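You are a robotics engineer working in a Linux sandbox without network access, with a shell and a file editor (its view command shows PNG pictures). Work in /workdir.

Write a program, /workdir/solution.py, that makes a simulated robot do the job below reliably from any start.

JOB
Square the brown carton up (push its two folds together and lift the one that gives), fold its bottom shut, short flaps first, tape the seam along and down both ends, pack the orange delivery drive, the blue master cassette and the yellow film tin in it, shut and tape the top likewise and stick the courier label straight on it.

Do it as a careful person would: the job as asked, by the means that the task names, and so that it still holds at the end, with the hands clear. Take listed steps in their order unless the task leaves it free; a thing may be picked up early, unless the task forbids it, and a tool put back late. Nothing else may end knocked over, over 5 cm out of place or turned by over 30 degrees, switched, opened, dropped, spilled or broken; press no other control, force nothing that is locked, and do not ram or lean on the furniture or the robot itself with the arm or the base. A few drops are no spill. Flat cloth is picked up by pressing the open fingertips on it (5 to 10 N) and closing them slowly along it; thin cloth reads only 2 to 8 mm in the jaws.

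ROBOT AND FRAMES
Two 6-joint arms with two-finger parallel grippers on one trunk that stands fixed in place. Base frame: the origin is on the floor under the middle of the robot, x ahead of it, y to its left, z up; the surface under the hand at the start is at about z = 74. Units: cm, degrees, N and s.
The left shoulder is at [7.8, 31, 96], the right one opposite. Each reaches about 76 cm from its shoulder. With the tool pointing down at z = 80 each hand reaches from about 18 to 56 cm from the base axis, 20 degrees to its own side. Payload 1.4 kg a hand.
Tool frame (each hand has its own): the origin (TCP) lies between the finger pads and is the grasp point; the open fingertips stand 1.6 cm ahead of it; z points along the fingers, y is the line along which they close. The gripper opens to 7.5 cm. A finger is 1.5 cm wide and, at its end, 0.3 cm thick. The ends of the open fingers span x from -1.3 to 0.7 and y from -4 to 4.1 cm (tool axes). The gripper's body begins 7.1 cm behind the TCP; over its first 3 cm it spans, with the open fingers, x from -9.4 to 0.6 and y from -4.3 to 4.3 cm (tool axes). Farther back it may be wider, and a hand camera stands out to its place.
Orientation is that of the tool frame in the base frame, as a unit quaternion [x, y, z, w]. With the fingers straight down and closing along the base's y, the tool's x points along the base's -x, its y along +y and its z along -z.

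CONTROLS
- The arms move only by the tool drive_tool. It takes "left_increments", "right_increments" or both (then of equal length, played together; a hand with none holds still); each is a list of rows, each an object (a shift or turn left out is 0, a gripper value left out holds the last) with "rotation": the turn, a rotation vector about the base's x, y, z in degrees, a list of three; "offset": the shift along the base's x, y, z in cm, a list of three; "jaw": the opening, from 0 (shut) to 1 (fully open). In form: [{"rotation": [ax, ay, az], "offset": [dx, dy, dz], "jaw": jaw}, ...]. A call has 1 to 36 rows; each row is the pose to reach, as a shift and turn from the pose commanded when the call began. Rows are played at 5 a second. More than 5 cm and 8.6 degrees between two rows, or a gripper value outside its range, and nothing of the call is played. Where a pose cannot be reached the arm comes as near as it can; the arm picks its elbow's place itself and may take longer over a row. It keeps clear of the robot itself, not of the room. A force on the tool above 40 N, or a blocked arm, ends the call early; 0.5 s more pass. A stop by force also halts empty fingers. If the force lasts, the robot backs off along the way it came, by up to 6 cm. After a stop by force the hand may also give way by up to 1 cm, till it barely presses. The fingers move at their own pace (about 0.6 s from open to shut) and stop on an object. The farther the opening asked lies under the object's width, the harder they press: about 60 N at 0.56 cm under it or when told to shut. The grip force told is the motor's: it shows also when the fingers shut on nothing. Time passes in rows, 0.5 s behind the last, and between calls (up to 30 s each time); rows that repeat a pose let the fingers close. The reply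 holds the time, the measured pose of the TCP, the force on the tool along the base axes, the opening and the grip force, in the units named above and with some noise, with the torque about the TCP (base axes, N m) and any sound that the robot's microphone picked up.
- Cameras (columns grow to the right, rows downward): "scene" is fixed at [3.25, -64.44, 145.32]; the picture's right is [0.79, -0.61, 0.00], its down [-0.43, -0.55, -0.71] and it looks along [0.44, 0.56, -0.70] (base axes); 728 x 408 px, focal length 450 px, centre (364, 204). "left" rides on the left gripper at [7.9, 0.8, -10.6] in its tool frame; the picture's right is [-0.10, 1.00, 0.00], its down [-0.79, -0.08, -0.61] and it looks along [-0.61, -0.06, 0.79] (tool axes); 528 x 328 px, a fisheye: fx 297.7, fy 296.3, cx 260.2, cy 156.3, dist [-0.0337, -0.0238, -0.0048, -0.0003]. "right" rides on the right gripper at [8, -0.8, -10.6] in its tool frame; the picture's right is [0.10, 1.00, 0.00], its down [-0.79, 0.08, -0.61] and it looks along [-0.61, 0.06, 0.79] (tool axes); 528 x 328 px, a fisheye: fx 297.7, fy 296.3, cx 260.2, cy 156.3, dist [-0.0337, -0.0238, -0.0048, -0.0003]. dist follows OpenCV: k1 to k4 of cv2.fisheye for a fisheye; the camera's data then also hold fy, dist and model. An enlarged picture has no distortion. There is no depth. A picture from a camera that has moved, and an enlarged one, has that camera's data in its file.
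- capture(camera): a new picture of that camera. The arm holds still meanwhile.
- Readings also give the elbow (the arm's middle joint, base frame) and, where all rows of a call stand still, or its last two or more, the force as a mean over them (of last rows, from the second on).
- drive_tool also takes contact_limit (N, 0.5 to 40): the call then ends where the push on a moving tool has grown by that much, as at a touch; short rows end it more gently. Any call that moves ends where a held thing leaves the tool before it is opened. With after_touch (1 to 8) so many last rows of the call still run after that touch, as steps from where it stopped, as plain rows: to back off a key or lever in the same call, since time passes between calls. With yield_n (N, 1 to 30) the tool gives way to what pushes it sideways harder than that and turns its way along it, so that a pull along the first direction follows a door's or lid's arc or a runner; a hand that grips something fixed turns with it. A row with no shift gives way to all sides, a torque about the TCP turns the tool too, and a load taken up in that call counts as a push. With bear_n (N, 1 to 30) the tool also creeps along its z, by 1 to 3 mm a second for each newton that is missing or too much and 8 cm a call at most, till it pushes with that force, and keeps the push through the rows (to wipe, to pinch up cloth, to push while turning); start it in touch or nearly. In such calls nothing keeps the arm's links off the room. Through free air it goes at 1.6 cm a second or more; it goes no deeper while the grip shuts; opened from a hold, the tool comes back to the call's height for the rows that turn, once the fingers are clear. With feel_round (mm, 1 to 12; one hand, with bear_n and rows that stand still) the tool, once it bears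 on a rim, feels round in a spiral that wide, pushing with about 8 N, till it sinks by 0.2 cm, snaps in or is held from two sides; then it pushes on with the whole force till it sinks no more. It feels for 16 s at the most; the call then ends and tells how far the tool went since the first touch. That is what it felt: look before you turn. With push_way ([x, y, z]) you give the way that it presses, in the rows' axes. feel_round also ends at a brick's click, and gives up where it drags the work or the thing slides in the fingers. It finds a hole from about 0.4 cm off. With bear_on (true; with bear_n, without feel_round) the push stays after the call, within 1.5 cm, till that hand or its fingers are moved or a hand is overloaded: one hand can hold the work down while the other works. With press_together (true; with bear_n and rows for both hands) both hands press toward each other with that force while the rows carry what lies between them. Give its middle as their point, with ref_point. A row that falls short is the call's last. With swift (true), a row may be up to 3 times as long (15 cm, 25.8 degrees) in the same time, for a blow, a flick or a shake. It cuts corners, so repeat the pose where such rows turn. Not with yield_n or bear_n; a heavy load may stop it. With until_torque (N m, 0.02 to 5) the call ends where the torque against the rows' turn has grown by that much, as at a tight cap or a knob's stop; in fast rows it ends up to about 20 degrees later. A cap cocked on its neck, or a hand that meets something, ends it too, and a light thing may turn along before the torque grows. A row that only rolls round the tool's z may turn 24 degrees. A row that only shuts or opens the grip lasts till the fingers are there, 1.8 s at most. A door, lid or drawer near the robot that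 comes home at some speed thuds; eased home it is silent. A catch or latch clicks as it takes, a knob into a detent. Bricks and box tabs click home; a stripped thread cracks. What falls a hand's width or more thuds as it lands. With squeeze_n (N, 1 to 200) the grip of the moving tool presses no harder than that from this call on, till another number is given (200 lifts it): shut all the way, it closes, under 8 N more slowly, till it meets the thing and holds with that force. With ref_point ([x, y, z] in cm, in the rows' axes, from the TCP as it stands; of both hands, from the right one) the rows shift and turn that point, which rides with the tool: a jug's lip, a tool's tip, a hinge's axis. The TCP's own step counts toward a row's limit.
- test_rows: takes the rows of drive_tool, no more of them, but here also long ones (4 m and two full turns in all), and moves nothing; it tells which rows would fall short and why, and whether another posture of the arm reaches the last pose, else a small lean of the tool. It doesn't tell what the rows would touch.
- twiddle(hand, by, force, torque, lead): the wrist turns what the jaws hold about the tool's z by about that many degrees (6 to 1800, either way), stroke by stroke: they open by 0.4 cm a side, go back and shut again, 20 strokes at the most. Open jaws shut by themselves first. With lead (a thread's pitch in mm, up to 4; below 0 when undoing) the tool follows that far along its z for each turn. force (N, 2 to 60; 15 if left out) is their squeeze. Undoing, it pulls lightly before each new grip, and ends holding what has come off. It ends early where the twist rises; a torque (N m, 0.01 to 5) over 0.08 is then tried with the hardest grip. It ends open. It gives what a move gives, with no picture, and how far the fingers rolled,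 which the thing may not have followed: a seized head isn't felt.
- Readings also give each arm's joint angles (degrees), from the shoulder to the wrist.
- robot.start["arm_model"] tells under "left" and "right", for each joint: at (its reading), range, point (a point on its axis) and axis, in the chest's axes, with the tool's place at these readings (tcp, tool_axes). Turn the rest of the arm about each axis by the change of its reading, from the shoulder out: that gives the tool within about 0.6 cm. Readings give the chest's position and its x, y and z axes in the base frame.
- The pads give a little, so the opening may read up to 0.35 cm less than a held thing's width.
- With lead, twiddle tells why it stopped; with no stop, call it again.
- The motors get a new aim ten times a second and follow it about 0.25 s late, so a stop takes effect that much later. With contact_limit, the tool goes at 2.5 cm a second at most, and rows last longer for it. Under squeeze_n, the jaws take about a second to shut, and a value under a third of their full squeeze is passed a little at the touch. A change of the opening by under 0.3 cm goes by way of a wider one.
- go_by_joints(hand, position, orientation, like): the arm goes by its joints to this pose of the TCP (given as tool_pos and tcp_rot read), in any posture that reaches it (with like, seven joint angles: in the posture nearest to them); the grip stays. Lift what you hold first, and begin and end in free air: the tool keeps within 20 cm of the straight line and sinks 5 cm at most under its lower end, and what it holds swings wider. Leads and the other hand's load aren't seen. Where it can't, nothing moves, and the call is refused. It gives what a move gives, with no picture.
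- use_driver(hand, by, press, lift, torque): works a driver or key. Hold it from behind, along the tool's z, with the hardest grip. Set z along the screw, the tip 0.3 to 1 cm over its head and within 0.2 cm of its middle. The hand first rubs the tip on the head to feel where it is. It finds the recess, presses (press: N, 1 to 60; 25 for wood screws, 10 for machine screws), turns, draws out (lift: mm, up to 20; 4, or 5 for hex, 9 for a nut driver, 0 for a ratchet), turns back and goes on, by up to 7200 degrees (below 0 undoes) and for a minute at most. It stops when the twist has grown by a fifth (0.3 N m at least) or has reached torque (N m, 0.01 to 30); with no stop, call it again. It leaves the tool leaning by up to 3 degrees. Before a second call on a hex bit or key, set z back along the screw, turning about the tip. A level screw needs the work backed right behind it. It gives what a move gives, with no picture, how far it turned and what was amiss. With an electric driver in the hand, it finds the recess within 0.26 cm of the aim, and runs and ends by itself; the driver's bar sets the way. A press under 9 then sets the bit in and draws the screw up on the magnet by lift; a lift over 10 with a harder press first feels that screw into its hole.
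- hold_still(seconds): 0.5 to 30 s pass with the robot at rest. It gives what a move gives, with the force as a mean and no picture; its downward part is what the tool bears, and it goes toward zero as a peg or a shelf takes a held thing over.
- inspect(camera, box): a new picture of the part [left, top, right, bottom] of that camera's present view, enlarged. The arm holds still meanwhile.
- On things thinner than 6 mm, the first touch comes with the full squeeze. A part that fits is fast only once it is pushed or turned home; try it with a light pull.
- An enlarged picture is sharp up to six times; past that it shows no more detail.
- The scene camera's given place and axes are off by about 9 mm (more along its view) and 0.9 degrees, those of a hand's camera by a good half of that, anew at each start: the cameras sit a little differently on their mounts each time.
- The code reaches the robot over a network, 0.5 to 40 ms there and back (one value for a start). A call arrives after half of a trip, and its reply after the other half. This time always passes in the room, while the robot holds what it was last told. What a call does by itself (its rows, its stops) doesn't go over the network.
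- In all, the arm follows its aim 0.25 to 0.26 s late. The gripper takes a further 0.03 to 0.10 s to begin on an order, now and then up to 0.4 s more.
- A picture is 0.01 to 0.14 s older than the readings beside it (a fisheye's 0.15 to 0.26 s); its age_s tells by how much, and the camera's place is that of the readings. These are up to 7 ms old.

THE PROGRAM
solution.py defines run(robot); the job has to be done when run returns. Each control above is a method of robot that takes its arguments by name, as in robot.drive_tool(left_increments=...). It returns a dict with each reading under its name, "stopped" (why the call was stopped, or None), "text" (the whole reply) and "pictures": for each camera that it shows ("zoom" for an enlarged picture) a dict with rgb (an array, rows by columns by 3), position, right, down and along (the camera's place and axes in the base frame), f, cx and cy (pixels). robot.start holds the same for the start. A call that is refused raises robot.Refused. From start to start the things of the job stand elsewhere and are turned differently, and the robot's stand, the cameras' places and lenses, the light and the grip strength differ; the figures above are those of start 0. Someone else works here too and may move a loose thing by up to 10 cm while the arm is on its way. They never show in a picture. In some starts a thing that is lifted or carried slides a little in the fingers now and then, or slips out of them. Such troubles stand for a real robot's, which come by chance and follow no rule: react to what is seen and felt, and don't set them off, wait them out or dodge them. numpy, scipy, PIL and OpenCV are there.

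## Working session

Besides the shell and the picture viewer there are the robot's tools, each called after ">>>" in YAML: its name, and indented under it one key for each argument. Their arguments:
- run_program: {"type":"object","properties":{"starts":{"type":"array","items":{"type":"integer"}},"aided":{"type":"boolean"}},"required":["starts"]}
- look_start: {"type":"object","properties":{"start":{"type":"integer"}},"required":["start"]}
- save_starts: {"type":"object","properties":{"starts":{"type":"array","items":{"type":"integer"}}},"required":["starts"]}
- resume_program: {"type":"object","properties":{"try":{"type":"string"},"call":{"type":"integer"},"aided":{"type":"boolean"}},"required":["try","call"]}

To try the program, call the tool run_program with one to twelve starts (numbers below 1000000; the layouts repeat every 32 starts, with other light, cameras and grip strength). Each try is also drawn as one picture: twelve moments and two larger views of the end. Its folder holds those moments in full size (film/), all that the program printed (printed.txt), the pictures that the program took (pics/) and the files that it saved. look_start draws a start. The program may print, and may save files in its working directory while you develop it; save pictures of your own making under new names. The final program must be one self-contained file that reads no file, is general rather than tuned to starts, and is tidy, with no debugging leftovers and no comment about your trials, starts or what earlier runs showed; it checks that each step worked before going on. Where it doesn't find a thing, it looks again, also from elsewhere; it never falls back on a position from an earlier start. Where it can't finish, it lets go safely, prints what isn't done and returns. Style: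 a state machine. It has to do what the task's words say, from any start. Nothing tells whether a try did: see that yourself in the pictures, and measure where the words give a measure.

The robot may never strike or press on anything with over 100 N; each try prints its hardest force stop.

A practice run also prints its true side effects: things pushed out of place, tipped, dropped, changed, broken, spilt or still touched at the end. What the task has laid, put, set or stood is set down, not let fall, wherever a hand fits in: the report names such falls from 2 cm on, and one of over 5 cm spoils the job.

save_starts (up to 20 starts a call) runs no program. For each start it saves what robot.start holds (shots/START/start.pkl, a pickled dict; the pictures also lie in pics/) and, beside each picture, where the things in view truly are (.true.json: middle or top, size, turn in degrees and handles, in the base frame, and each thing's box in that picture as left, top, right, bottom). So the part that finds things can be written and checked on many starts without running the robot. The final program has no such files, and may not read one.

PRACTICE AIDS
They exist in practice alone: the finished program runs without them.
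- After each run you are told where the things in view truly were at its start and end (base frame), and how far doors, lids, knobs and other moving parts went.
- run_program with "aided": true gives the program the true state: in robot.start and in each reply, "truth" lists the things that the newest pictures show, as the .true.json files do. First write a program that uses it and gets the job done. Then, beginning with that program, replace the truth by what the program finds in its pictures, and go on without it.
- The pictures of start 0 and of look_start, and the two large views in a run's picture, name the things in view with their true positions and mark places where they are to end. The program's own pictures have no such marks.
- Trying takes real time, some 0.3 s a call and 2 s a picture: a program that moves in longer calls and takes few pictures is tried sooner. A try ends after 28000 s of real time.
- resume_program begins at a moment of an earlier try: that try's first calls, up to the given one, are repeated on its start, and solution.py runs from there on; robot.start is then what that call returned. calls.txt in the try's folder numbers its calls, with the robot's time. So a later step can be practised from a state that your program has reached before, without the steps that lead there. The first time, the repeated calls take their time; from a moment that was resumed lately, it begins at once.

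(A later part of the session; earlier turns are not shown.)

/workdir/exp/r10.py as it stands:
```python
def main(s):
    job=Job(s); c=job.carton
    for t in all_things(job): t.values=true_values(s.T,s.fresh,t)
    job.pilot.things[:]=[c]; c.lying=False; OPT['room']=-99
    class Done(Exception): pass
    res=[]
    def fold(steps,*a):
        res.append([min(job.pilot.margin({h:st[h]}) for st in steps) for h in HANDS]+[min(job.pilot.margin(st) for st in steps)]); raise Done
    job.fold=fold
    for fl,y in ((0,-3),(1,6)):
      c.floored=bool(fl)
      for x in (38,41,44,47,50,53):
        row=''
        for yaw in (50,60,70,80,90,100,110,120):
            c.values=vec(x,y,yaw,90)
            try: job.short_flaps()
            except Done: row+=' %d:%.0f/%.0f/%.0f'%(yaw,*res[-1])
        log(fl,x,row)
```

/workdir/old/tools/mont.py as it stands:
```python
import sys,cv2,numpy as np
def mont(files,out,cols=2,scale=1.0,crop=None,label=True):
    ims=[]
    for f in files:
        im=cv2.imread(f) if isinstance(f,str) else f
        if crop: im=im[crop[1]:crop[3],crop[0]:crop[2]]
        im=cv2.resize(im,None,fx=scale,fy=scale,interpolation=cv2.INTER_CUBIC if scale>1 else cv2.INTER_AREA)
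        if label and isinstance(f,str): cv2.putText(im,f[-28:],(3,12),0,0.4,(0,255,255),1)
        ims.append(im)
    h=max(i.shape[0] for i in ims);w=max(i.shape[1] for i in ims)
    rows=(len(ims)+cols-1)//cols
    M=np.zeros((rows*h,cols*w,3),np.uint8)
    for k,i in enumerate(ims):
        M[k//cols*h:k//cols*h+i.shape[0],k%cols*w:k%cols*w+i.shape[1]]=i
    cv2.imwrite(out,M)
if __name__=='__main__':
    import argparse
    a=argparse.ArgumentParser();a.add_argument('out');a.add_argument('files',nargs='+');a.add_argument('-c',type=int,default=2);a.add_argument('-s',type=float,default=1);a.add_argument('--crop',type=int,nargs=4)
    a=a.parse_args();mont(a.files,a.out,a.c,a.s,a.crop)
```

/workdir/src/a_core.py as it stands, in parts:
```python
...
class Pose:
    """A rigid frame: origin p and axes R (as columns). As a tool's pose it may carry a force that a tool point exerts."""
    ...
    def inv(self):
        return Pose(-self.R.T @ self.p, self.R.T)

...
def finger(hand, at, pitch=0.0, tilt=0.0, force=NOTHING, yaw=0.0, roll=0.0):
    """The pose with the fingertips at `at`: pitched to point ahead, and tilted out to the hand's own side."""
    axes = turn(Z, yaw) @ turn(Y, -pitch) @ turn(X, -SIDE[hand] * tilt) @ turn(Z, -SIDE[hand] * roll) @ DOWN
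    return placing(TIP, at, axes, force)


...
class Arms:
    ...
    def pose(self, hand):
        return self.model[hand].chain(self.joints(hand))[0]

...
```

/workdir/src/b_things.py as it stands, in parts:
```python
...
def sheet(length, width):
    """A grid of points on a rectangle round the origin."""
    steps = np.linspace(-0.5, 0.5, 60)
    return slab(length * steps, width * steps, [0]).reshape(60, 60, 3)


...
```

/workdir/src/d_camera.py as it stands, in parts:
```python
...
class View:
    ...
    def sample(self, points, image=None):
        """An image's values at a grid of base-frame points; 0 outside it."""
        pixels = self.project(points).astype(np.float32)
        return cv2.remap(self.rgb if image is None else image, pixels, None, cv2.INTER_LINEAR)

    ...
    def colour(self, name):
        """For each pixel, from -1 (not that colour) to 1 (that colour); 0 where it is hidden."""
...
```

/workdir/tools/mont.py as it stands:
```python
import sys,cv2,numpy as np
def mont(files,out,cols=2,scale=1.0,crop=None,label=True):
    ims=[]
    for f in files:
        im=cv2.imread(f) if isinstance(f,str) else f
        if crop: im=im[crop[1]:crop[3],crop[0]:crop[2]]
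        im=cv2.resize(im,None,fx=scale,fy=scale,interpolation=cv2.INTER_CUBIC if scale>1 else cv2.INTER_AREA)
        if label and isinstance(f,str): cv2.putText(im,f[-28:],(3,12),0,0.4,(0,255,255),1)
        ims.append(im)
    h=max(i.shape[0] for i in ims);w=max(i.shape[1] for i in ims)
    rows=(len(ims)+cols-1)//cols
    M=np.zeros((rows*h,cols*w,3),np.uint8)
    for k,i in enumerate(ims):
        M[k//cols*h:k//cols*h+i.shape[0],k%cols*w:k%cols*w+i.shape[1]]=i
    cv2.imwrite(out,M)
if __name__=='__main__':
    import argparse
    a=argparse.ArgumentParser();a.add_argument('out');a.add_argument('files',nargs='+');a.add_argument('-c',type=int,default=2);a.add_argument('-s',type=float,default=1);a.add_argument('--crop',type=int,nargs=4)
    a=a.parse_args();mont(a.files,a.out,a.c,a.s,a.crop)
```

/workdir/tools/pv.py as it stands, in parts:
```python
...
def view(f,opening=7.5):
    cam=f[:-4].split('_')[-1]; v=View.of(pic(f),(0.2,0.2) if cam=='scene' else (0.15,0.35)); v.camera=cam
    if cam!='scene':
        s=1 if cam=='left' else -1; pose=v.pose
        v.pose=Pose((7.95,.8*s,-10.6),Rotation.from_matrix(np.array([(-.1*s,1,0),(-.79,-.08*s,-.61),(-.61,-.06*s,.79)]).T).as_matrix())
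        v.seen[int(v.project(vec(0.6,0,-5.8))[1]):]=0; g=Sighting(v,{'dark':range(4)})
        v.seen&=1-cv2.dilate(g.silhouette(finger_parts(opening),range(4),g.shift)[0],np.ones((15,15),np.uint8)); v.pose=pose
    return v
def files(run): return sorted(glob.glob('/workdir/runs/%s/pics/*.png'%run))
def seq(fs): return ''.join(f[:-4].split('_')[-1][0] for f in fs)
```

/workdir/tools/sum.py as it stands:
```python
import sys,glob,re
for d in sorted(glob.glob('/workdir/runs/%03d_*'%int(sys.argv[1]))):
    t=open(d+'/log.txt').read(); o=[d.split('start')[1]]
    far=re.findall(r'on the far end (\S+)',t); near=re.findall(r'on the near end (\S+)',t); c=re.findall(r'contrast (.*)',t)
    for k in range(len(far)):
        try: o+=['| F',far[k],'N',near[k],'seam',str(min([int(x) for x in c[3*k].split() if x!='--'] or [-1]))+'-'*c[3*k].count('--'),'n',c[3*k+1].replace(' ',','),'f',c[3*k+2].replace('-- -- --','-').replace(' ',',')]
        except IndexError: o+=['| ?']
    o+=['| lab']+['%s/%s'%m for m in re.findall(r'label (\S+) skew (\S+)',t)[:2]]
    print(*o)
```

```bash
cd /workdir && cat src/a_core.py
```

```text
"""Set up a flat carton, tape its bottom, pack three things in it, tape its top and label it.

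Job is the state machine; Arms, Pilot, Eyes and Taper serve it. Units are cm, degrees, N and s.
"""

import collections
import contextlib
import itertools
import math
import re

import cv2
import numpy as np
from scipy.spatial import ConvexHull
from scipy.spatial.transform import Rotation

# ---------------------------------------------------------------- geometry

X, Y, Z = np.eye(3)
NOTHING = np.zeros(3)
DOWN = np.diag([-1.0, 1.0, -1.0])
TIP = np.array([-0.3, 0.0, 1.6])  # the end of the shut fingers, in the tool frame
SIDE = {"left": 1, "right": -1}
HANDS = tuple(SIDE)
OTHER = {"left": "right", "right": "left"}
TABLE = 74.0
OPENING = 7.5


class Trouble(Exception):
    """A step did not do what it was meant to do."""


def vec(*values):
    return np.array(values, float)


def unit(v):
    return np.asarray(v, float) / np.linalg.norm(v)


def spoke(degrees):
    """The level unit vector with that heading: cosine, sine, 0."""
    return vec(math.cos(math.radians(degrees)), math.sin(math.radians(degrees)), 0)


def heading(v):
    return math.degrees(math.atan2(v[1], v[0]))


def wrap(degrees, period=360.0):
    return (degrees + period / 2) % period - period / 2


def from_rotvec(degrees):
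    return cv2.Rodrigues(np.radians(np.asarray(degrees, float)))[0]


def to_rotvec(matrix):
    return Rotation.from_matrix(matrix).as_rotvec(degrees=True)


def turn(axis, degrees):
    return from_rotvec(axis * degrees)


class Pose:
    """A rigid frame: origin p and axes R (as columns). As a tool's pose it may carry a force that a tool point exerts."""

    def __init__(self, p=NOTHING, R=np.eye(3), force=NOTHING, point=NOTHING):
        self.p, self.R, self.force, self.point = np.array(p, float), np.array(R, float), np.array(force, float), point

    def __matmul__(self, other):
        if isinstance(other, Pose):
            return Pose(self.p + self.R @ other.p, self.R @ other.R, self.R @ other.force, other.point)
        return np.asarray(other, float) @ self.R.T + self.p

    def inv(self):
        return Pose(-self.R.T @ self.p, self.R.T)

    def shifted(self, offset):
        return Pose(self.p + offset, self.R)

    def toward(self, other, share):
        spin = from_rotvec(share * to_rotvec(other.R @ self.R.T))
        return Pose(self.p + share * (other.p - self.p), spin @ self.R, self.force + share * (other.force - self.force),
                    other.point if other.force.any() else self.point)

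    def gap(self, other):
        """Distance and angle to another pose."""
        return vec(np.linalg.norm(other.p - self.p), np.linalg.norm(to_rotvec(other.R @ self.R.T)))


def placing(point, at, axes, force=NOTHING):
    """The pose with these axes whose own `point` lies at `at` and exerts `force` there."""
    return Pose(np.asarray(at, float) - axes @ point, axes, force, point)


def level(x, y, yaw, height=0.0):
    """A frame on the table, or that high over it."""
    return Pose((x, y, TABLE + height), turn(Z, yaw))


def finger(hand, at, pitch=0.0, tilt=0.0, force=NOTHING, yaw=0.0, roll=0.0):
    """The pose with the fingertips at `at`: pitched to point ahead, and tilted out to the hand's own side."""
    axes = turn(Z, yaw) @ turn(Y, -pitch) @ turn(X, -SIDE[hand] * tilt) @ turn(Z, -SIDE[hand] * roll) @ DOWN
    return placing(TIP, at, axes, force)


def within(frame, *steps):
    """Steps, {hand: Pose}, that are given in a frame, in the base frame."""
    return [{hand: frame @ pose for hand, pose in step.items()} for step in steps]


    """Steps for both hands, from the steps of each."""
    return [{**a, **b} for a, b in zip(left, right)]


def either(hand, at, pitch, tilt, force=NOTHING):
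    """A step with the left fingertips at `at`, or for the right hand its mirror image."""
    mirror = vec(1, SIDE[hand], 1)
    return {hand: finger(hand, mirror * at, pitch, tilt, mirror * force)}


# ---------------------------------------------------------------- arms

class ArmModel:
    """Kinematics of one arm in the base frame."""

    USED = [0, 1, 3, 4, 5, 6]
    STIFFNESS = np.radians([8000.0, 8000.0, 8000.0, 1000.0, 1000.0, 1000.0])  # N cm per degree
    SHOULDER, UPPER, FORE, CUFF, WRIST = (2.0, 0.0, 4.09), 26.4, (24.5, 6.0), 7.4, (-4.39, 0.0, -16.62)

    def __init__(self, model, chest):
        self.at = np.array(model["at"], float)[self.USED]
        self.low, self.high = np.array(model["range"], float)[self.USED].T
        self.high[3] -= 6.0  # the wrist meets the forearm before its stop
        self.points = chest @ np.array(model["point"], float)[self.USED]
        self.axes = np.array([chest.R @ unit(model["axis"][k]) for k in self.USED])
        axes = Rotation.from_matrix(np.array(model["tool_axes"]).T).as_matrix()
        self.tool = chest @ Pose(model["tcp"], axes)
        self.bias = np.zeros(6)  # true joint angles less their readings
        self.seat = Pose()  # takes the arm from where it is said to stand to where it does

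    def chain(self, joints):
        """Tool pose, and each joint's point and axis."""
        R, p = self.seat.R, self.seat.p
        points, axes = np.empty((6, 3)), np.empty((6, 3))
        for k, angle in enumerate(np.radians(joints - self.at)):
            points[k], axes[k] = R @ self.points[k] + p, R @ self.axes[k]
            R = R @ cv2.Rodrigues(self.axes[k] * angle)[0]
            p = points[k] - R @ self.points[k]
        return Pose(p, R) @ self.tool, points, axes

    def posture(self, goal):
        """Joint angles for a pose in closed form, whatever the joints' ranges."""
        goal = self.seat.inv() @ goal
        wrist, base = goal @ self.WRIST, self.points[0]
        swing = heading(wrist - base)
        plane = turn(Z, swing)
        x, _, z = (plane.T @ goal.R).T
        pitch = heading((z[0], -z[2]))
        level = turn(Y, pitch) @ -Z
        roll = heading((level @ x, np.cross(level, x) @ z))
        out, _, up = plane.T @ (wrist - base) - self.SHOULDER - self.CUFF * turn(Y, pitch) @ X
        upper, fore = self.UPPER, math.hypot(*self.FORE)
        bend = math.acos(np.clip((out ** 2 + up ** 2 - upper ** 2 - fore ** 2) / (2 * upper * fore), -1, 0.995))
        lift = heading((up, out)) - heading((upper + fore * math.cos(bend), fore * math.sin(bend)))
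        elbow = math.degrees(bend) + heading(self.FORE)
        side, lean = np.sign(self.axes[0, 2]), math.degrees(math.asin(np.clip(z[1], -1, 1)))
        return vec(side * swing, lift, elbow, pitch - lift - elbow + 90, 90 - side * lean, side * roll)

    def solve(self, goal, margin=3.0):
        """Joint angles for a pose, place before turn, and the degrees (1 mm as one) that they miss it by."""
        low, high = self.low + self.bias + margin, self.high + self.bias - margin
        joints = np.clip(self.posture(goal), low, high)
        for _ in range(30):
            pose, points, axes = self.chain(joints)
            spin = cv2.Rodrigues(goal.R @ pose.R.T)[0].ravel()
            error = np.concatenate([goal.p - pose.p, 3.0 * spin])
            J = np.vstack([np.cross(axes, pose.p - points).T, 3.0 * axes.T])
            push = J.T @ error
            for _ in range(2):
                step = np.degrees(np.linalg.solve(J.T @ J + (0.05 + error @ error) * np.eye(6), push))
                held = ((joints <= low) & (step < 0)) | ((joints >= high) & (step > 0))
                if not held.any():
                    break
                J[:, held], push[held] = 0.0, 0.0
            if np.abs(step).max() < 0.02:
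                break
            joints = np.clip(joints + step * min(1.0, 25.0 / np.abs(step).max()), low, high)
        return joints, 10 * np.linalg.norm(error[:3]) + math.degrees(np.linalg.norm(spin))

    def room(self, joints):
        """Degrees left to the nearest joint limit."""
        return min((joints - self.bias - self.low).min(), (self.high + self.bias - joints).min())

    def give(self, joints, point):
        """How far each joint gives way, in degrees for each newton on a tool point."""
        pose, points, axes = self.chain(joints)
        return np.cross(axes, pose @ point - points) / self.STIFFNESS[:, None]


class Arms:
    """Both arms. A step, {hand: Pose}, tells where the tools are to be; the orders allow for the soft joints."""

    SHORTFALL = r"(left|right) hand out of reach.*?row (\d+).*?short by ([\d.]+) cm and ([\d.]+) degrees"

    def __init__(self, robot):
        self.robot, self.reading = robot, robot.start
        chest = Pose(robot.start["chest position"], np.array(robot.start["chest axes"]).T)
        self.model = {hand: ArmModel(robot.start["arm_model"][hand], chest) for hand in HANDS}
        self.load = {hand: (0.0, NOTHING) for hand in HANDS}  # weight carried, and where in the tool
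        self.aim, self.sent, self.heard = {}, {}, []
        self.adrift = {}  # by how many cm the commanded pose is in doubt, after stops and rows that fell short
        for hand in HANDS:
            self.take_as_read(hand)

    def take_as_read(self, hand, adrift=0.0):
        self.aim[hand], self.sent[hand], self.adrift[hand] = self.pose(hand), self.read_pose(hand), adrift

    def anchor(self, hand):
        """Make a hand's commanded pose known again, by ordering outright the pose that it is read at."""
        if self.adrift[hand]:
            position, orientation, joints = (self.reading[hand + name] for name in ("_tool_pos", "_tcp_rot", "_joint angles"))
            self.take_as_read(hand)
            with contextlib.suppress(self.robot.Refused):
                self.reading = self.robot.go_by_joints(hand=hand, position=position, orientation=orientation, like=joints)

    def read_pose(self, hand):
        return Pose(self.reading[hand + "_tool_pos"], Rotation.from_quat(self.reading[hand + "_tcp_rot"]).as_matrix())

    def rest(self):
        self.reading = self.robot.hold_still(seconds=0.5)

    def joints(self, hand):
        return np.array(self.reading[hand + "_joint angles"], float)[ArmModel.USED] + self.model[hand].bias

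    def pose(self, hand):
        return self.model[hand].chain(self.joints(hand))[0]

    def tip(self, hand):
        return self.pose(hand) @ TIP

    def lag(self):
        """How far fingertips are from where they are meant to be."""
        return max(np.linalg.norm(self.tip(hand) - self.aim[hand] @ TIP) for hand in HANDS)

    def width(self, hand):
        return self.reading[hand + "_width"]

    def strained(self, hand, joints, pose):
        """The joint angles to order so that the arm rests at `joints` with its load and the pose's force."""
        model, (weight, centre) = self.model[hand], self.load[hand]
        pushes = ((pose.force, pose.point), (weight * Z, centre))
        return joints + sum(model.give(joints, point) @ force for force, point in pushes if force.any())

    def order(self, hand, pose):
        model = self.model[hand]
        joints = self.strained(hand, model.solve(pose, 4.0)[0], pose)
        if model.room(joints) < 3.0:
            joints = model.solve(model.chain(joints)[0])[0]
        return model.seat.inv() @ model.chain(joints - model.bias)[0]

    def push(self, hand, point=TIP):
        """The force that a tool point exerts, from how far the joints have given way."""
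        model, joints = self.model[hand], self.joints(hand)
        ordered = model.solve(model.seat @ self.sent[hand], -10.0)[0] + model.bias
        return np.linalg.lstsq(model.give(joints, point), ordered - self.strained(hand, joints, Pose()), rcond=None)[0]

    def move(self, *steps, speed=15.0, spin=38.0, jaws=None, dwell=0, **options):
        """Go straight through the steps at cm/s and degrees/s; `jaws` gives openings in cm."""
        jaws = jaws or {}
        path = [{hand: self.aim[hand] for hand in HANDS if any(hand in step for step in (jaws, *steps))}]
        clock = [0.0]
        for step in steps or [{}]:
            pairs = [(path[-1][hand], pose) for hand, pose in step.items()]
            times = [max(*a.gap(b) / (speed, spin), np.linalg.norm(a.force - b.force) / (3 * speed)) for a, b in pairs]
            clock.append(clock[-1] + max(times + [1e-3]))
            path.append({**path[-1], **step})
        rows = [{hand: self.sent[hand] for hand in path[0]}]
        for moment in np.linspace(0, clock[-1], math.ceil(5 * clock[-1]) + 1)[1:]:
            leg, share = divmod(np.interp(moment, clock, np.arange(len(clock))) - 1e-9, 1)
            before, after, last = path[int(leg)], path[int(leg) + 1], rows[-1]
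            row = {hand: self.order(hand, before[hand].toward(after[hand], share)) for hand in last}
            parts = int(np.max([last[hand].gap(row[hand]) / (4.9, 8.4) for hand in last])) + 1
            rows += [{hand: last[hand].toward(row[hand], (k + 1) / parts) for hand in last} for k in range(parts)]
        rows = rows[1:] + rows[-1:] * dwell
        for chunk in np.array_split(rows, math.ceil(len(rows) / 36)):
            self.play(chunk, jaws, options)
        self.aim.update(path[-1])

    def play(self, rows, jaws, options):
        call = {}
        for hand in rows[0]:
            begin = self.sent[hand]
            jaw = {"jaw": float(jaws[hand] / OPENING)} if hand in jaws else {}
            call[hand + "_increments"] = [{"offset": (row[hand].p - begin.p).tolist(),
                                           "rotation": to_rotvec(row[hand].R @ begin.R.T).tolist(), **jaw} for row in rows]
        self.reading = self.robot.drive_tool(**call, **options)
        self.heard.append(str(self.reading.get("heard") or ""))
        if self.reading["stopped"]:
            for hand in HANDS:
                self.take_as_read(hand, 1.0)
            raise Trouble(self.reading["stopped"])
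        played = len(rows)
        for hand, row, length, angle in re.findall(self.SHORTFALL, self.reading["text"]):
            played = min(played, int(row))
            self.adrift[hand] += 0.1 + float(length) + float(angle) / 8
        self.sent.update(rows[played - 1])
        if max(self.adrift.values()) > 4.0:
            for hand in rows[0]:
                self.anchor(hand)
                self.aim[hand] = self.pose(hand)
            raise Trouble("a pose was out of reach")
        if played < len(rows):
            self.play(rows[played:], jaws, options)
```

```bash
cd /workdir && grep -H area runs/082_start*/shares.txt | sed 's/runs.082_//; s/.shares.txt//' | head -70; cat tmp/li3.py; grep -n "def area" -A12 src/d_camera.py; grep -n "def colour" -A32 src/d_camera.py
```

```text
start26:364 area vivid orange 26.2
start26:391 area yellow 10.5
start26:418 area blue 11.4
start29:343 area vivid orange 26.5
start29:370 area yellow 12.2
start29:397 area blue 13.1
start54:332 area vivid orange 25.7
start54:359 area yellow 13.3
start54:386 area blue 12.5
start55:364 area vivid orange 26.1
start55:391 area yellow 12.0
start55:419 area blue 12.5
start56:338 area vivid orange 26.8
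start56:393 area yellow 0.0
start56:449 area yellow 13.1
start56:476 area blue 10.5
start57:340 area vivid orange 27.6
start57:367 area yellow 13.1
start57:394 area blue 13.3
start58:407 area vivid orange 13.6
start58:463 area yellow 0.0
start58:504 area yellow 5.4
start58:564 area blue 0.0
start60:343 area vivid orange 26.7
start60:370 area yellow 10.7
start60:409 area blue 10.4
start61:367 area vivid orange 26.2
start61:394 area yellow 10.6
start61:421 area blue 13.1
start62:450 area vivid orange 26.2
start62:477 area yellow 12.3
start62:504 area blue 11.9
start63:340 area vivid orange 26.1
start63:367 area yellow 13.0
start63:394 area blue 11.3
import sys; sys.path.insert(0,'tools')
from pv import *
E=Eyes(None,None)
mk=lambda:[Item("delivery drive", "orange", (9.1, 5.5, 2.0), (6.4, 3.7), 3.6),Item("film tin", "yellow", (5.5, 5.5, 2.1), (3.9, 2.8), -5.6),Item("master cassette", "blue", (7.5, 5.2, 1.7), (6.0, 3.6), 0.5, layer=2.1)]
mount=Pose((7.95,.8,-10.6),Rotation.from_matrix(np.array([(-.1,1,0),(-.79,-.08,-.61),(-.61,-.06,.79)]).T).as_matrix())
for r in sorted(glob.glob('runs/081_*')):
    fs=files(r[5:]); s=seq(fs); j=s.find('rlllrsrl')
    if j<0: continue
    j+=8; row=r[14:]+': '; places=[]
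    for k in range(3):
        j=s.find('llllrs',j)
        if j<0: break
        it=mk()[k]; v=view(fs[j+2]); end=np.sign(it.place)
        fr=v.pose@mount.inv()@finger('left',(end*max(abs(it.place),2.5),-1.1,20),-12 if it.layer else -17,-11*end,yaw=90+90*end).inv()
        row+=' | in %.0f'%v.area(it.colour,fr@Pose((2.7+it.layer)*Z),18,11)
        v=view(fs[j]); it.values=E.search(it,[v],(E.MAP[...,0]<66)&(E.MAP[...,1]>5),[]); sh,it.values=E.fit(it,[v],it.values); true=it.values.copy(); places.append(true)
        c0=next(iter(it.patches)); it.tumbled(); it.patches={c0:[0],"any":[1]}; near=np.linalg.norm(E.MAP-it.frame.p,axis=-1)<14
        for w in (v,view(fs[j+1])):
            s2,val=E.fit(it,[w],E.search(it,[w],near,[])); row+=' %.2f(%.1f)'%(s2,np.linalg.norm((val-true)[:2]))
        d=np.linalg.norm(E.MAP-it.frame.p,axis=-1)
        s2,val=E.fit(it,[v],E.search(it,[v],(d>9)&(d<45),[])); row+=' F%.2f(%.0f)'%(s2,np.linalg.norm((val-true)[:2]))
        j+=6
    print(row)
it=mk()[2]; it.tumbled()
for n in '471 474 479 496 501'.split():
    v=view('runs/081_start26/pics/%s_left.png'%n); print(n,E.fit(it,[v],E.search(it,[v],(E.MAP[...,0]<75)&(E.MAP[...,1]<40),[])))
vs=[view('runs/081_start26/pics/%s.png'%n) for n in '485_left 486_right 488_scene 492_left 493_right'.split()]
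print(E.search(it,vs,(E.MAP[...,0]<80)&(E.MAP[...,0]>28)&(E.MAP[...,1]<40)&(E.MAP[...,1]>-55),[]))
100:    def area(self, colour, frame, length, width):
101-        """How many square cm of a rectangle round a frame's origin show a colour."""
102-        return length * width * (self.sample(frame @ sheet(length, width), self.colour(colour)) > 0).mean()
103-
104-
105-class Sighting:
106-    """One view's part in a fit: the camera's correction, and where the thing's outlines show in the picture."""
107-
108-    SPACING, WINDOW = 5.0, 4
109-
110-    def __init__(self, view, patches):
111-        self.view, self.patches = view, [(view.colour(name), chosen) for name, chosen in patches.items()]
112-        self.shift, self.spread = np.zeros(6), np.repeat(view.doubt, 3)
84:    def colour(self, name):
85-        """For each pixel, from -1 (not that colour) to 1 (that colour); 0 where it is hidden."""
86-        if name == "dark":
87-            share = np.minimum(ramp(self.light, 0.85, 0.65), ramp(self.strength, 0.5, 0.3))
88-        elif name == "pale":
89-            share = np.minimum(ramp(self.light, 0.7, 0.9), ramp(self.strength, 0.4, 0.25))
90-        else:
91-            low, high, least = COLOURS[name]
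92-            red, green = ramp(self.smooth[..., 0], 230, 252), ramp(self.smooth[..., 1], 225, 250)
93-            high, least = high + 20 * red + 15 * green, least + (0.2 - least) * green  # clipped, a colour is yellower and paler
94-            share = np.min([ramp(self.hue, low - 4, low + 4), ramp(self.hue, high + 4, high - 4),
95-                            ramp(self.strength, 0.7 * least, 1.3 * least)], 0)
96-            if name == "yellow":  # in glare it cannot be told from white
97-                share = np.maximum(share, 0.5 * ramp(self.smooth[..., :2].min(-1), 246, 251))
98-        return (2 * share - 1) * self.seen
99-
100-    def area(self, colour, frame, length, width):
101-        """How many square cm of a rectangle round a frame's origin show a colour."""
102-        return length * width * (self.sample(frame @ sheet(length, width), self.colour(colour)) > 0).mean()
103-
104-
105-class Sighting:
106-    """One view's part in a fit: the camera's correction, and where the thing's outlines show in the picture."""
107-
108-    SPACING, WINDOW = 5.0, 4
109-
110-    def __init__(self, view, patches):
111-        self.view, self.patches = view, [(view.colour(name), chosen) for name, chosen in patches.items()]
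112-        self.shift, self.spread = np.zeros(6), np.repeat(view.doubt, 3)
113-        self.ends = self.shares = self.normals = self.targets = self.weights = None
114-
115-    def camera(self, shift):
116-        return Pose(self.view.pose.p + shift[:3], from_rotvec(shift[3:]) @ self.view.pose.R)
```

```bash
cd /workdir && cat tmp/li2.py; cat tools/pv.py; sed -n 1,84p src/d_camera.py
```

```text
import sys; sys.path.insert(0,'tools')
from pv import *
for f in open('tmp/li.txt').read().split():
    v=view(f)
    # carton frame from the camera pose
    mount=Pose((7.95,.8,-10.6),Rotation.from_matrix(np.array([(-.1,1,0),(-.79,-.08,-.61),(-.61,-.06,.79)]).T).as_matrix())
    fr=v.pose@mount.inv()@finger('left',(3.6,-1.1,20),-17,-11,yaw=180).inv()
    g=fr@Pose(2.7*Z)@sheet(18,11); st=v.sample(g,v.strength); li=v.sample(g,v.light); hu=v.sample(g,v.hue); seen=v.sample(g,v.seen)>0
    pale=(v.sample(g,v.colour('pale'))>0); ii=np.argwhere(pale); c=np.median(ii,0); I,J=np.indices(st.shape)
    near=(abs(I-c[0])<20)&(abs(J-c[1])<22)
    ora=v.sample(g,v.colour('orange'))>0; m=np.median(st[seen])
    print(f[9:17],'med %.2f'%m,'floor p99 %.2f'%np.percentile(st[~near&seen],99),'rim %.2f'%np.percentile(st[near],90),'hue %.0f %.0f'%(np.median(hu[~near]),np.median(hu[near&(st>m+.3)])),
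      [(t,round(198*(ora&(st>m+t)&near).mean(),1),round(198*(ora&(st>m+t)&~near).mean(),1)) for t in(.2,.3,.4)],'y/b',round(v.area('yellow',fr@Pose(2.7*Z),18,11),1),round(v.area('blue',fr@Pose(2.7*Z),18,11),1))
"""views from saved pictures, with the current sources"""
import json,glob,os,re,numpy as np
from PIL import Image
exec(''.join(open(f).read()+'\n' for f in sorted(glob.glob('/workdir/src/[a-f]_*.py'))))
def pic(f):
    d=json.load(open(f[:-4]+'.json')); d['rgb']=np.array(Image.open(f).convert('RGB')); return d
def view(f,opening=7.5):
    cam=f[:-4].split('_')[-1]; v=View.of(pic(f),(0.2,0.2) if cam=='scene' else (0.15,0.35)); v.camera=cam
    if cam!='scene':
        s=1 if cam=='left' else -1; pose=v.pose
        v.pose=Pose((7.95,.8*s,-10.6),Rotation.from_matrix(np.array([(-.1*s,1,0),(-.79,-.08*s,-.61),(-.61,-.06*s,.79)]).T).as_matrix())
        v.seen[int(v.project(vec(0.6,0,-5.8))[1]):]=0; g=Sighting(v,{'dark':range(4)})
        v.seen&=1-cv2.dilate(g.silhouette(finger_parts(opening),range(4),g.shift)[0],np.ones((15,15),np.uint8)); v.pose=pose
    return v
def files(run): return sorted(glob.glob('/workdir/runs/%s/pics/*.png'%run))
def seq(fs): return ''.join(f[:-4].split('_')[-1][0] for f in fs)
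# ---------------------------------------------------------------- pictures

def ramp(values, low, high):
    """0 at `low`, rising evenly to 1 at `high`."""
    return np.clip((values - low) / (high - low), 0.0, 1.0)


# Hue is the direction of (log R/G, log G/B) in degrees and strength is its length: (hue from, hue to, least strength).
COLOURS = {"card": (33, 69, 0.27), "red": (-10, 27, 0.45), "orange": (30, 66, 0.55), "vivid orange": (30, 66, 0.82),
           "yellow": (73, 100, 0.4), "blue": (-160, -95, 0.17)}


class View:
    """A picture with its camera. `doubt` is how far the camera may be off, in cm and degrees."""

    def __init__(self, rgb, pose, focal, centre, doubt, dist=None, seen=None, grey=None):
        self.rgb, self.pose, self.focal, self.centre, self.doubt, self.dist = rgb, pose, focal, centre, doubt, dist
        self.seen = np.ones(rgb.shape[:2], np.uint8) if seen is None else seen
        self.smooth = cv2.GaussianBlur(rgb.astype(np.float32), (0, 0), 0.9)
        self.camera = self.angles = None  # which camera took it, and the joints of its arm as read
        logs = np.log(self.smooth + 4)
        if grey is None:
            pale = logs[(np.abs(np.diff(logs)).max(-1) < 0.25) & (self.smooth.min(-1) > 70)]
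            grey = np.median(pale[np.argsort(pale[:, 0] - pale[:, 2])[:len(pale) * 2 // 3]], 0) if len(pale) > 99 else np.full(3, 5.0)
        self.grey = grey  # the table's colour
        red, green = np.moveaxis(-np.diff(logs - grey), -1, 0).astype(np.float32)
        self.hue, self.strength = np.degrees(np.arctan2(green, red)), np.hypot(red, green)
        self.light = np.exp((logs - grey).max(-1)).astype(np.float32)

    @classmethod
    def of(cls, picture, doubt):
        axes = np.array([picture["right"], picture["down"], picture["along"]], float).T
        return cls(np.ascontiguousarray(picture["rgb"]),
                   Pose(picture["position"], Rotation.from_matrix(axes).as_matrix()),
                   vec(picture["f"], picture.get("fy", picture["f"])), vec(picture["cx"], picture["cy"]) - 0.5, doubt,
                   np.array(picture["dist"], float) if picture.get("model") == "fisheye" else None)

    def _bent(self, angle):
        return angle * np.polyval([*self.dist[::-1], 1.0], angle ** 2)

    def project(self, points, pose=None):
        """Pixels of base-frame points."""
        local = (pose or self.pose).inv() @ points
        if self.dist is None:
            return local[..., :2] / np.maximum(local[..., 2:], 1.0) * self.focal + self.centre
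        radius = np.maximum(np.linalg.norm(local[..., :2], axis=-1, keepdims=True), 1e-9)
        angle = np.minimum(np.arctan2(radius, local[..., 2:]), 1.35)
        return local[..., :2] / radius * self._bent(angle) * self.focal + self.centre

    def rays(self, pixels):
        flat = (np.asarray(pixels, float) - self.centre) / self.focal
        if self.dist is not None:
            radius = np.maximum(np.linalg.norm(flat, axis=-1, keepdims=True), 1e-9)
            angles = np.linspace(0, 1.35, 300)
            flat = flat / radius * np.tan(np.interp(radius, self._bent(angles), angles))
        return np.concatenate([flat, np.ones_like(flat[..., :1])], -1) @ self.pose.R.T

    def hide(self, centres, radii):
        """Mark what lies behind these balls as not seen."""
        rows, columns = self.seen.shape
        rays = self.rays(np.stack(np.meshgrid(np.arange(1.5, columns, 4), np.arange(1.5, rows, 4)), -1))
        centres = centres - self.pose.p
        along = rays @ centres.T / np.linalg.norm(rays, axis=-1, keepdims=True)
        free = (along < np.sqrt(np.maximum((centres ** 2).sum(1) - radii ** 2, 0))).all(-1)
        self.seen &= cv2.resize(free.astype(np.uint8), (columns, rows), interpolation=cv2.INTER_NEAREST)

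    def sample(self, points, image=None):
        """An image's values at a grid of base-frame points; 0 outside it."""
        pixels = self.project(points).astype(np.float32)
        return cv2.remap(self.rgb if image is None else image, pixels, None, cv2.INTER_LINEAR)

    def facing(self, point, radius, half=200):
        """The picture as a straight lens aimed at `point` would show it, `radius` cm to all sides."""
        along = unit(point - self.pose.p)
        right = unit(np.cross(self.pose.R[:, 1], along))
        axes = np.array([right, np.cross(along, right), along]).T
        steps = np.arange(-half, half + 1) * radius / half
        grid = point + np.stack(np.meshgrid(steps, steps), -1) @ axes[:, :2].T
        focal = np.linalg.norm(point - self.pose.p) * half / radius
        seen = cv2.erode(self.sample(grid, self.seen), np.ones((5, 5), np.uint8))
        return View(self.sample(grid), Pose(self.pose.p, axes), vec(focal, focal), vec(half, half), self.doubt,
                    seen=seen, grey=self.grey)

    def colour(self, name):
```

```bash
cd /workdir && python3 tools/mont.py tmp/m.png runs/082_start58/pics/445_left.png runs/082_start58/pics/50[0-9]_left.png runs/082_start58/pics/54[0-9]_left.png -c 3 -s 0.8; python3 tools/sum.py 082 | tail -30
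```

```text
26 | F ...x..x....x N .....x...x.x...... seam 62 n 128,124,113 f 16,20,22 | F ..x.x.x....x N ....x....x..x... seam 62 n 105,65,59 f 51,51,46 | lab 0.44/-1.4 0.90/0.0
29 | F ...x..x..... N ....x...x...x..... seam 55 n 135,112,109 f - | F ..xx..x....x N ....x...x..x... seam 39 n 159,98,90 f - | lab 0.43/4.2 0.89/0.7
54 | F ...x..x..x.. N .....x..x...x.... seam 50 n 123,102,99 f 9,4,1 | F ..xx..x....x N ....x...x...x... seam 58 n 155,103,99 f 22,18,12 | lab 0.44/4.2 0.90/1.4
55 | F ...x....x....x N ....x...x...x.... seam 64 n 127,104,100 f 10,9,0 | F ..xx..x....x N ....x....x..x... seam 66 n 136,98,95 f 12,11,13 | lab 0.43/4.2 0.90/-1.4
56 | F ....x...x....x N x...x.....x...... seam 44 n 74,65,61 f 7,8,9 | F ..x.x.x....x N ....x...x..x.x.. seam 58 n 32,28,22 f 22,17,13 | lab 0.44/2.1 0.88/0.7
57 | F ...x..x....x N ....x...x...x..... seam 62 n 131,109,110 f 10,10,10 | F ..x.x.x....x N ....x....x.x... seam 66 n 121,65,50 f 27,25,23 | lab 0.46/2.8 0.90/2.1
58 | F ...x..x..... N ....x...x..x..... seam 34 n 120,113,109 f 19,26,26 | lab
59 | lab
60 | F ...x..x....x N .....x..x...x.... seam 33 n 130,118,112 f 11,8,7 | F .xx.x.x....x N ....x...x..x... seam 58 n 124,100,94 f 31,29,25 | lab 0.40/0.0 0.90/0.7
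61 | F ...x..x....x N .....x..x..x..... seam 52 n 115,98,93 f 30,30,31 | F ..x.x.x....x N ....x....x.x.xx. seam 60 n 144,101,93 f 5,3,5 | lab 0.45/4.2 0.90/0.0
62 | F ...x..x....x N .....x...x..x..... seam 64 n 107,93,82 f - | F ..x.x.x....x N ....x...x..x... seam 65 n 69,39,31 f 47,47,43 | lab 0.44/2.8 0.89/0.0
63 | F ...x..x....x N ....x....x..x.... seam 37 n 115,105,100 f 12,10,10 | F ..x.x.x...x. N ....x...x..x... seam 54 n 85,48,39 f 31,27,26 | lab 0.45/2.8 0.88/1.4
```

View /workdir/tmp/m.png

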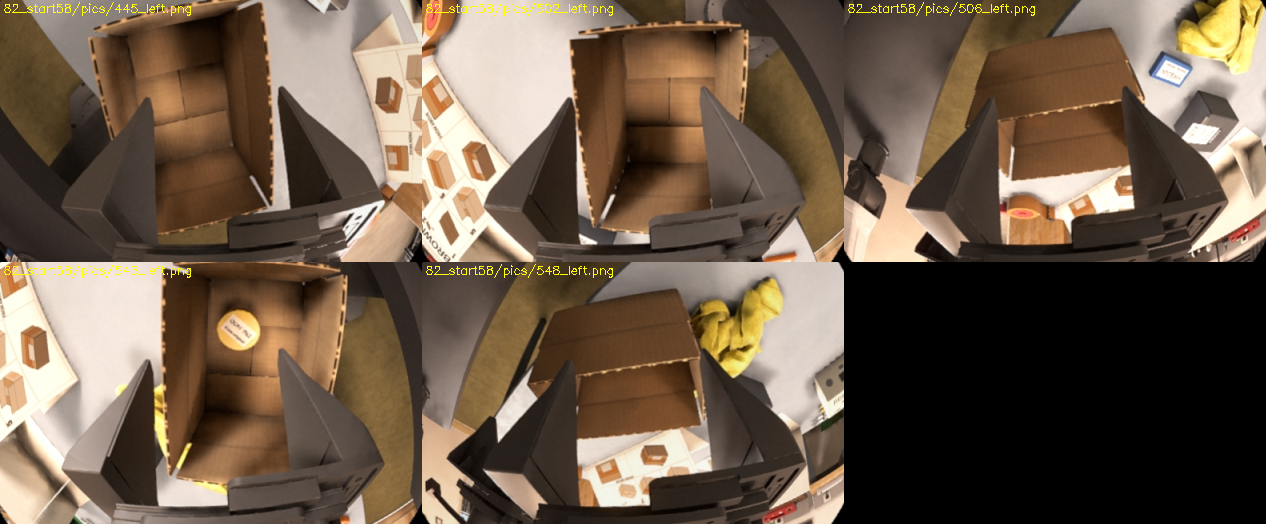

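```bash
cd /workdir && cat > tmp/li4.py <<'E'
import sys; sys.path.insert(0,'tools')
from pv import *
mount=Pose((7.95,.8,-10.6),Rotation.from_matrix(np.array([(-.1,1,0),(-.79,-.08,-.61),(-.61,-.06,.79)]).T).as_matrix())
L=[]
for r in sorted(glob.glob('runs/08[012]_*')):
    fs=files(r[5:]); s=seq(fs); j=s.find('rlllrsrl')
    if j<0: continue
    j=s.find('llllrs',j+8)
    if j>0: L.append(fs[j+2])
L+=['runs/082_start58/pics/445_left.png']
for f in L:
    v=view(f)
    fr=v.pose@mount.inv()@finger('left',(3.6,-1.1,20),-17,-11,yaw=180).inv()
    g=fr@Pose(2.7*Z)@sheet(18,11); st=v.sample(g,v.strength); li=v.sample(g,v.light); hu=v.sample(g,v.hue); seen=v.sample(g,v.seen)>0
    pale=(v.sample(g,v.colour('pale'))>0); ii=np.argwhere(pale); c=np.median(ii,0) if len(ii)>50 else (-99,-99); I,J=np.indices(st.shape)
    near=(abs(I-c[0])<20)&(abs(J-c[1])<22)
    ora=v.sample(g,v.colour('orange'))>0; m=np.median(st[seen]); ml=np.median(li[seen])
    print(f.split('runs/')[1][:11],'med %.2f'%m,'p99 %.2f'%np.percentile(st[~near&seen],99),'rim %.2f'%(np.percentile(st[near],90) if near.any() else 0), 'pale %.0f'%(198*pale.mean()),
      ' '.join('%.0f/%.0f'%(198*(ora&(st>m*t)&near).mean(),198*(ora&(st>m*t)&~near).mean()) for t in(1.2,1.3,1.4,1.5)), '| bright', ' '.join('%.0f/%.0f'%(198*(ora&(st>m*t)&(li>ml*1.2)&near).mean(),198*(ora&(st>m*t)&(li>ml*1.2)&~near).mean()) for t in(1.2,1.3)))
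E
python3 tmp/li4.py
```

```text
080_start33 med 0.48 p99 0.76 rim 1.28 pale 12 33/12 31/10 30/7 29/3 | bright 15/0 14/0
080_start44 med 0.46 p99 1.27 rim 1.24 pale 10 29/8 28/7 27/6 26/5 | bright 14/0 13/0
080_start45 med 0.45 p99 0.75 rim 1.23 pale 14 34/9 33/8 31/6 30/4 | bright 15/0 14/0
080_start46 med 0.46 p99 1.36 rim 1.27 pale 10 32/11 30/10 29/7 28/4 | bright 14/0 14/0
080_start47 med 0.46 p99 0.81 rim 1.23 pale 14 34/13 32/11 31/10 30/7 | bright 15/0 15/0
080_start48 med 0.46 p99 0.84 rim 1.24 pale 13 30/8 29/7 28/6 27/5 | bright 14/0 14/0
080_start49 med 0.48 p99 1.10 rim 1.29 pale 11 32/13 29/12 28/11 28/8 | bright 14/0 14/0
080_start50 med 0.46 p99 1.18 rim 1.15 pale 10 30/9 28/7 26/5 25/4 | bright 13/0 13/0
080_start51 med 0.48 p99 0.72 rim 1.28 pale 9 31/5 29/3 28/2 27/1 | bright 13/0 13/0
080_start52 med 0.48 p99 0.74 rim 1.31 pale 12 33/6 31/4 30/3 29/1 | bright 15/0 14/0
080_start53 med 0.46 p99 0.71 rim 1.17 pale 14 30/6 29/4 28/2 27/1 | bright 13/0 13/0
080_start74 med 0.47 p99 0.72 rim 1.27 pale 13 33/8 32/5 31/3 30/1 | bright 14/0 14/0
081_start10 med 0.48 p99 0.99 rim 1.28 pale 12 32/7 31/6 30/3 29/2 | bright 14/0 14/0
081_start22 med 0.48 p99 0.81 rim 1.20 pale 14 34/7 32/6 30/6 28/5 | bright 11/0 10/0
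081_start23 med 0.48 p99 1.21 rim 1.21 pale 10 30/8 29/6 28/5 27/4 | bright 12/0 12/0
081_start24 med 0.47 p99 0.78 rim 1.19 pale 14 33/10 31/9 30/7 28/5 | bright 15/0 14/0
081_start25 med 0.47 p99 1.22 rim 1.23 pale 13 32/11 30/4 29/3 28/2 | bright 13/0 13/0
081_start26 med 0.47 p99 1.30 rim 1.27 pale 11 29/7 28/6 27/5 26/4 | bright 14/0 14/0
081_start27 med 0.44 p99 1.43 rim 1.18 pale 13 29/10 28/10 27/10 25/9 | bright 11/0 11/0
081_start28 med 0.46 p99 0.82 rim 1.18 pale 14 35/8 33/7 32/6 31/5 | bright 14/0 13/0
081_start30 med 0.47 p99 0.74 rim 1.22 pale 18 37/7 36/6 34/5 32/3 | bright 15/0 14/0
081_start31 med 0.45 p99 0.68 rim 1.24 pale 11 33/4 31/3 29/1 28/1 | bright 15/0 15/0
081_start70 med 0.46 p99 0.58 rim 1.24 pale 15 36/2 34/0 33/0 31/0 | bright 14/0 14/0
082_start26 med 0.47 p99 1.41 rim 1.26 pale 9 30/9 28/7 26/6 25/5 | bright 14/0 14/0
082_start29 med 0.46 p99 0.81 rim 1.24 pale 12 33/10 32/8 30/6 28/3 | bright 14/0 14/0
082_start54 med 0.45 p99 0.84 rim 1.10 pale 12 34/11 32/10 31/9 29/7 | bright 9/0 9/0
082_start55 med 0.48 p99 0.98 rim 1.31 pale 13 33/7 32/5 31/3 29/2 | bright 13/0 13/0
082_start56 med 0.47 p99 0.71 rim 1.21 pale 14 34/4 32/2 31/2 29/1 | bright 14/0 13/0
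082_start57 med 0.47 p99 1.12 rim 1.30 pale 15 35/8 33/6 31/4 31/2 | bright 16/0 16/0
082_start58 med 0.60 p99 1.07 rim 0.72 pale 28 6/46 0/30 0/22 0/12 | bright 0/0 0/0
082_start60 med 0.47 p99 0.77 rim 1.22 pale 13 35/8 33/7 31/6 30/4 | bright 15/0 14/0
082_start61 med 0.46 p99 1.07 rim 1.28 pale 11 32/8 30/6 29/4 28/3 | bright 16/0 15/0
082_start62 med 0.48 p99 0.67 rim 1.27 pale 14 34/5 31/3 30/1 28/0 | bright 14/0 14/0
082_start63 med 0.48 p99 1.21 rim 1.25 pale 6 31/6 28/3 28/2 27/2 | bright 13/0 12/0
082_start58 med 0.47 p99 0.90 rim 0.00 pale 0 0/28 0/23 0/20 0/18 | bright 0/0 0/0
```

```bash
cd /workdir && python3 - <<'E'
s=open('tmp/li4.py').read()
i=s.index("    print(f.split")
s=s[:i]+"""    viv=v.sample(g,v.colour('vivid orange'))>0
    print(f.split('runs/')[1][:11],'ml %.2f'%ml,'drive light',np.round(np.percentile(li[viv],(10,50,90)),2),' abs',' '.join('%.0f'%(198*(viv&(li>t)).mean()) for t in(.3,.4,.5,.6)),' rel',' '.join('%.0f'%(198*(viv&(li>ml*t)).mean()) for t in(.6,.8,1.)),' st*li',' '.join('%.0f'%(198*(viv&(li*st>t)).mean()) for t in(.4,.5,.6)))
"""
open('tmp/li5.py','w').write(s)
E
python3 tmp/li5.py
```

```text
080_start33 ml 0.63 drive light [0.27 0.75 1.26]  abs 23 19 17 16  rel 20 17 15  st*li 22 20 18
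080_start44 ml 0.59 drive light [0.22 0.63 1.04]  abs 20 18 16 14  rel 19 17 14  st*li 20 18 16
080_start45 ml 0.56 drive light [0.21 0.65 1.09]  abs 21 18 16 14  rel 20 17 15  st*li 20 18 16
080_start46 ml 0.63 drive light [0.24 0.68 1.14]  abs 23 20 18 16  rel 21 18 16  st*li 23 21 19
080_start47 ml 0.60 drive light [0.22 0.69 1.11]  abs 23 20 18 16  rel 21 18 16  st*li 23 20 18
080_start48 ml 0.70 drive light [0.24 0.77 1.22]  abs 21 18 17 15  rel 18 16 14  st*li 21 19 17
080_start49 ml 0.57 drive light [0.19 0.6  1.01]  abs 22 18 16 14  rel 20 17 15  st*li 22 19 16
080_start50 ml 0.62 drive light [0.23 0.66 1.23]  abs 20 18 16 14  rel 18 16 14  st*li 19 17 15
080_start51 ml 0.61 drive light [0.26 0.67 1.13]  abs 21 18 16 15  rel 19 17 15  st*li 21 19 17
080_start52 ml 0.61 drive light [0.26 0.67 1.14]  abs 23 20 17 16  rel 21 18 15  st*li 23 21 18
080_start53 ml 0.66 drive light [0.27 0.76 1.29]  abs 21 19 17 16  rel 19 17 15  st*li 21 19 18
080_start74 ml 0.69 drive light [0.26 0.78 1.27]  abs 23 20 18 17  rel 20 17 16  st*li 23 21 19
081_start10 ml 0.68 drive light [0.26 0.7  1.27]  abs 23 19 18 15  rel 19 17 14  st*li 22 20 18
081_start22 ml 0.71 drive light [0.16 0.6  1.05]  abs 19 16 14 12  rel 16 13 10  st*li 19 16 14
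081_start23 ml 0.64 drive light [0.24 0.66 1.18]  abs 22 19 16 14  rel 19 16 14  st*li 21 19 17
081_start24 ml 0.59 drive light [0.17 0.63 1.05]  abs 19 16 14 12  rel 17 14 12  st*li 18 17 14
081_start25 ml 0.66 drive light [0.26 0.72 1.22]  abs 23 19 17 15  rel 19 17 14  st*li 22 20 18
081_start26 ml 0.64 drive light [0.24 0.65 1.2 ]  abs 22 19 16 14  rel 19 16 13  st*li 21 19 17
081_start27 ml 0.70 drive light [0.12 0.55 0.99]  abs 19 16 14 12  rel 16 13 10  st*li 19 17 15
081_start28 ml 0.68 drive light [0.2  0.66 1.18]  abs 24 20 18 16  rel 20 18 14  st*li 23 21 18
081_start30 ml 0.76 drive light [0.27 0.84 1.4 ]  abs 25 22 20 19  rel 21 18 16  st*li 25 23 21
081_start31 ml 0.57 drive light [0.22 0.66 1.19]  abs 21 19 16 14  rel 20 17 15  st*li 20 19 17
081_start70 ml 0.62 drive light [0.24 0.66 1.11]  abs 23 19 17 15  rel 20 17 15  st*li 22 20 18
082_start26 ml 0.63 drive light [0.22 0.7  1.19]  abs 21 19 17 15  rel 20 17 14  st*li 21 19 18
082_start29 ml 0.64 drive light [0.2  0.69 1.15]  abs 21 18 16 15  rel 19 16 15  st*li 22 19 17
082_start54 ml 0.72 drive light [0.18 0.63 1.19]  abs 20 17 15 13  rel 16 14 11  st*li 19 16 14
082_start55 ml 0.71 drive light [0.28 0.76 1.28]  abs 24 21 19 18  rel 21 18 15  st*li 24 21 20
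082_start56 ml 0.66 drive light [0.22 0.71 1.17]  abs 22 19 17 16  rel 19 17 15  st*li 22 19 17
082_start57 ml 0.64 drive light [0.26 0.76 1.27]  abs 26 22 20 18  rel 22 20 17  st*li 25 23 21
082_start58 ml 0.39 drive light [0.11 0.17 0.26]  abs 2 2 2 2  rel 5 2 2  st*li 2 1 0
082_start60 ml 0.55 drive light [0.2  0.59 1.07]  abs 21 18 15 13  rel 20 17 14  st*li 21 17 16
082_start61 ml 0.56 drive light [0.23 0.68 1.15]  abs 22 19 17 15  rel 20 18 16  st*li 22 20 18
082_start62 ml 0.68 drive light [0.29 0.76 1.3 ]  abs 23 20 18 16  rel 20 17 15  st*li 22 20 19
082_start63 ml 0.53 drive light [0.22 0.59 0.9 ]  abs 19 17 16 13  rel 19 17 15  st*li 19 17 15
082_start58 ml 0.60 drive light [0.16 0.21 0.23]  abs 0 0 0 0  rel 0 0 0  st*li 0 0 0
```

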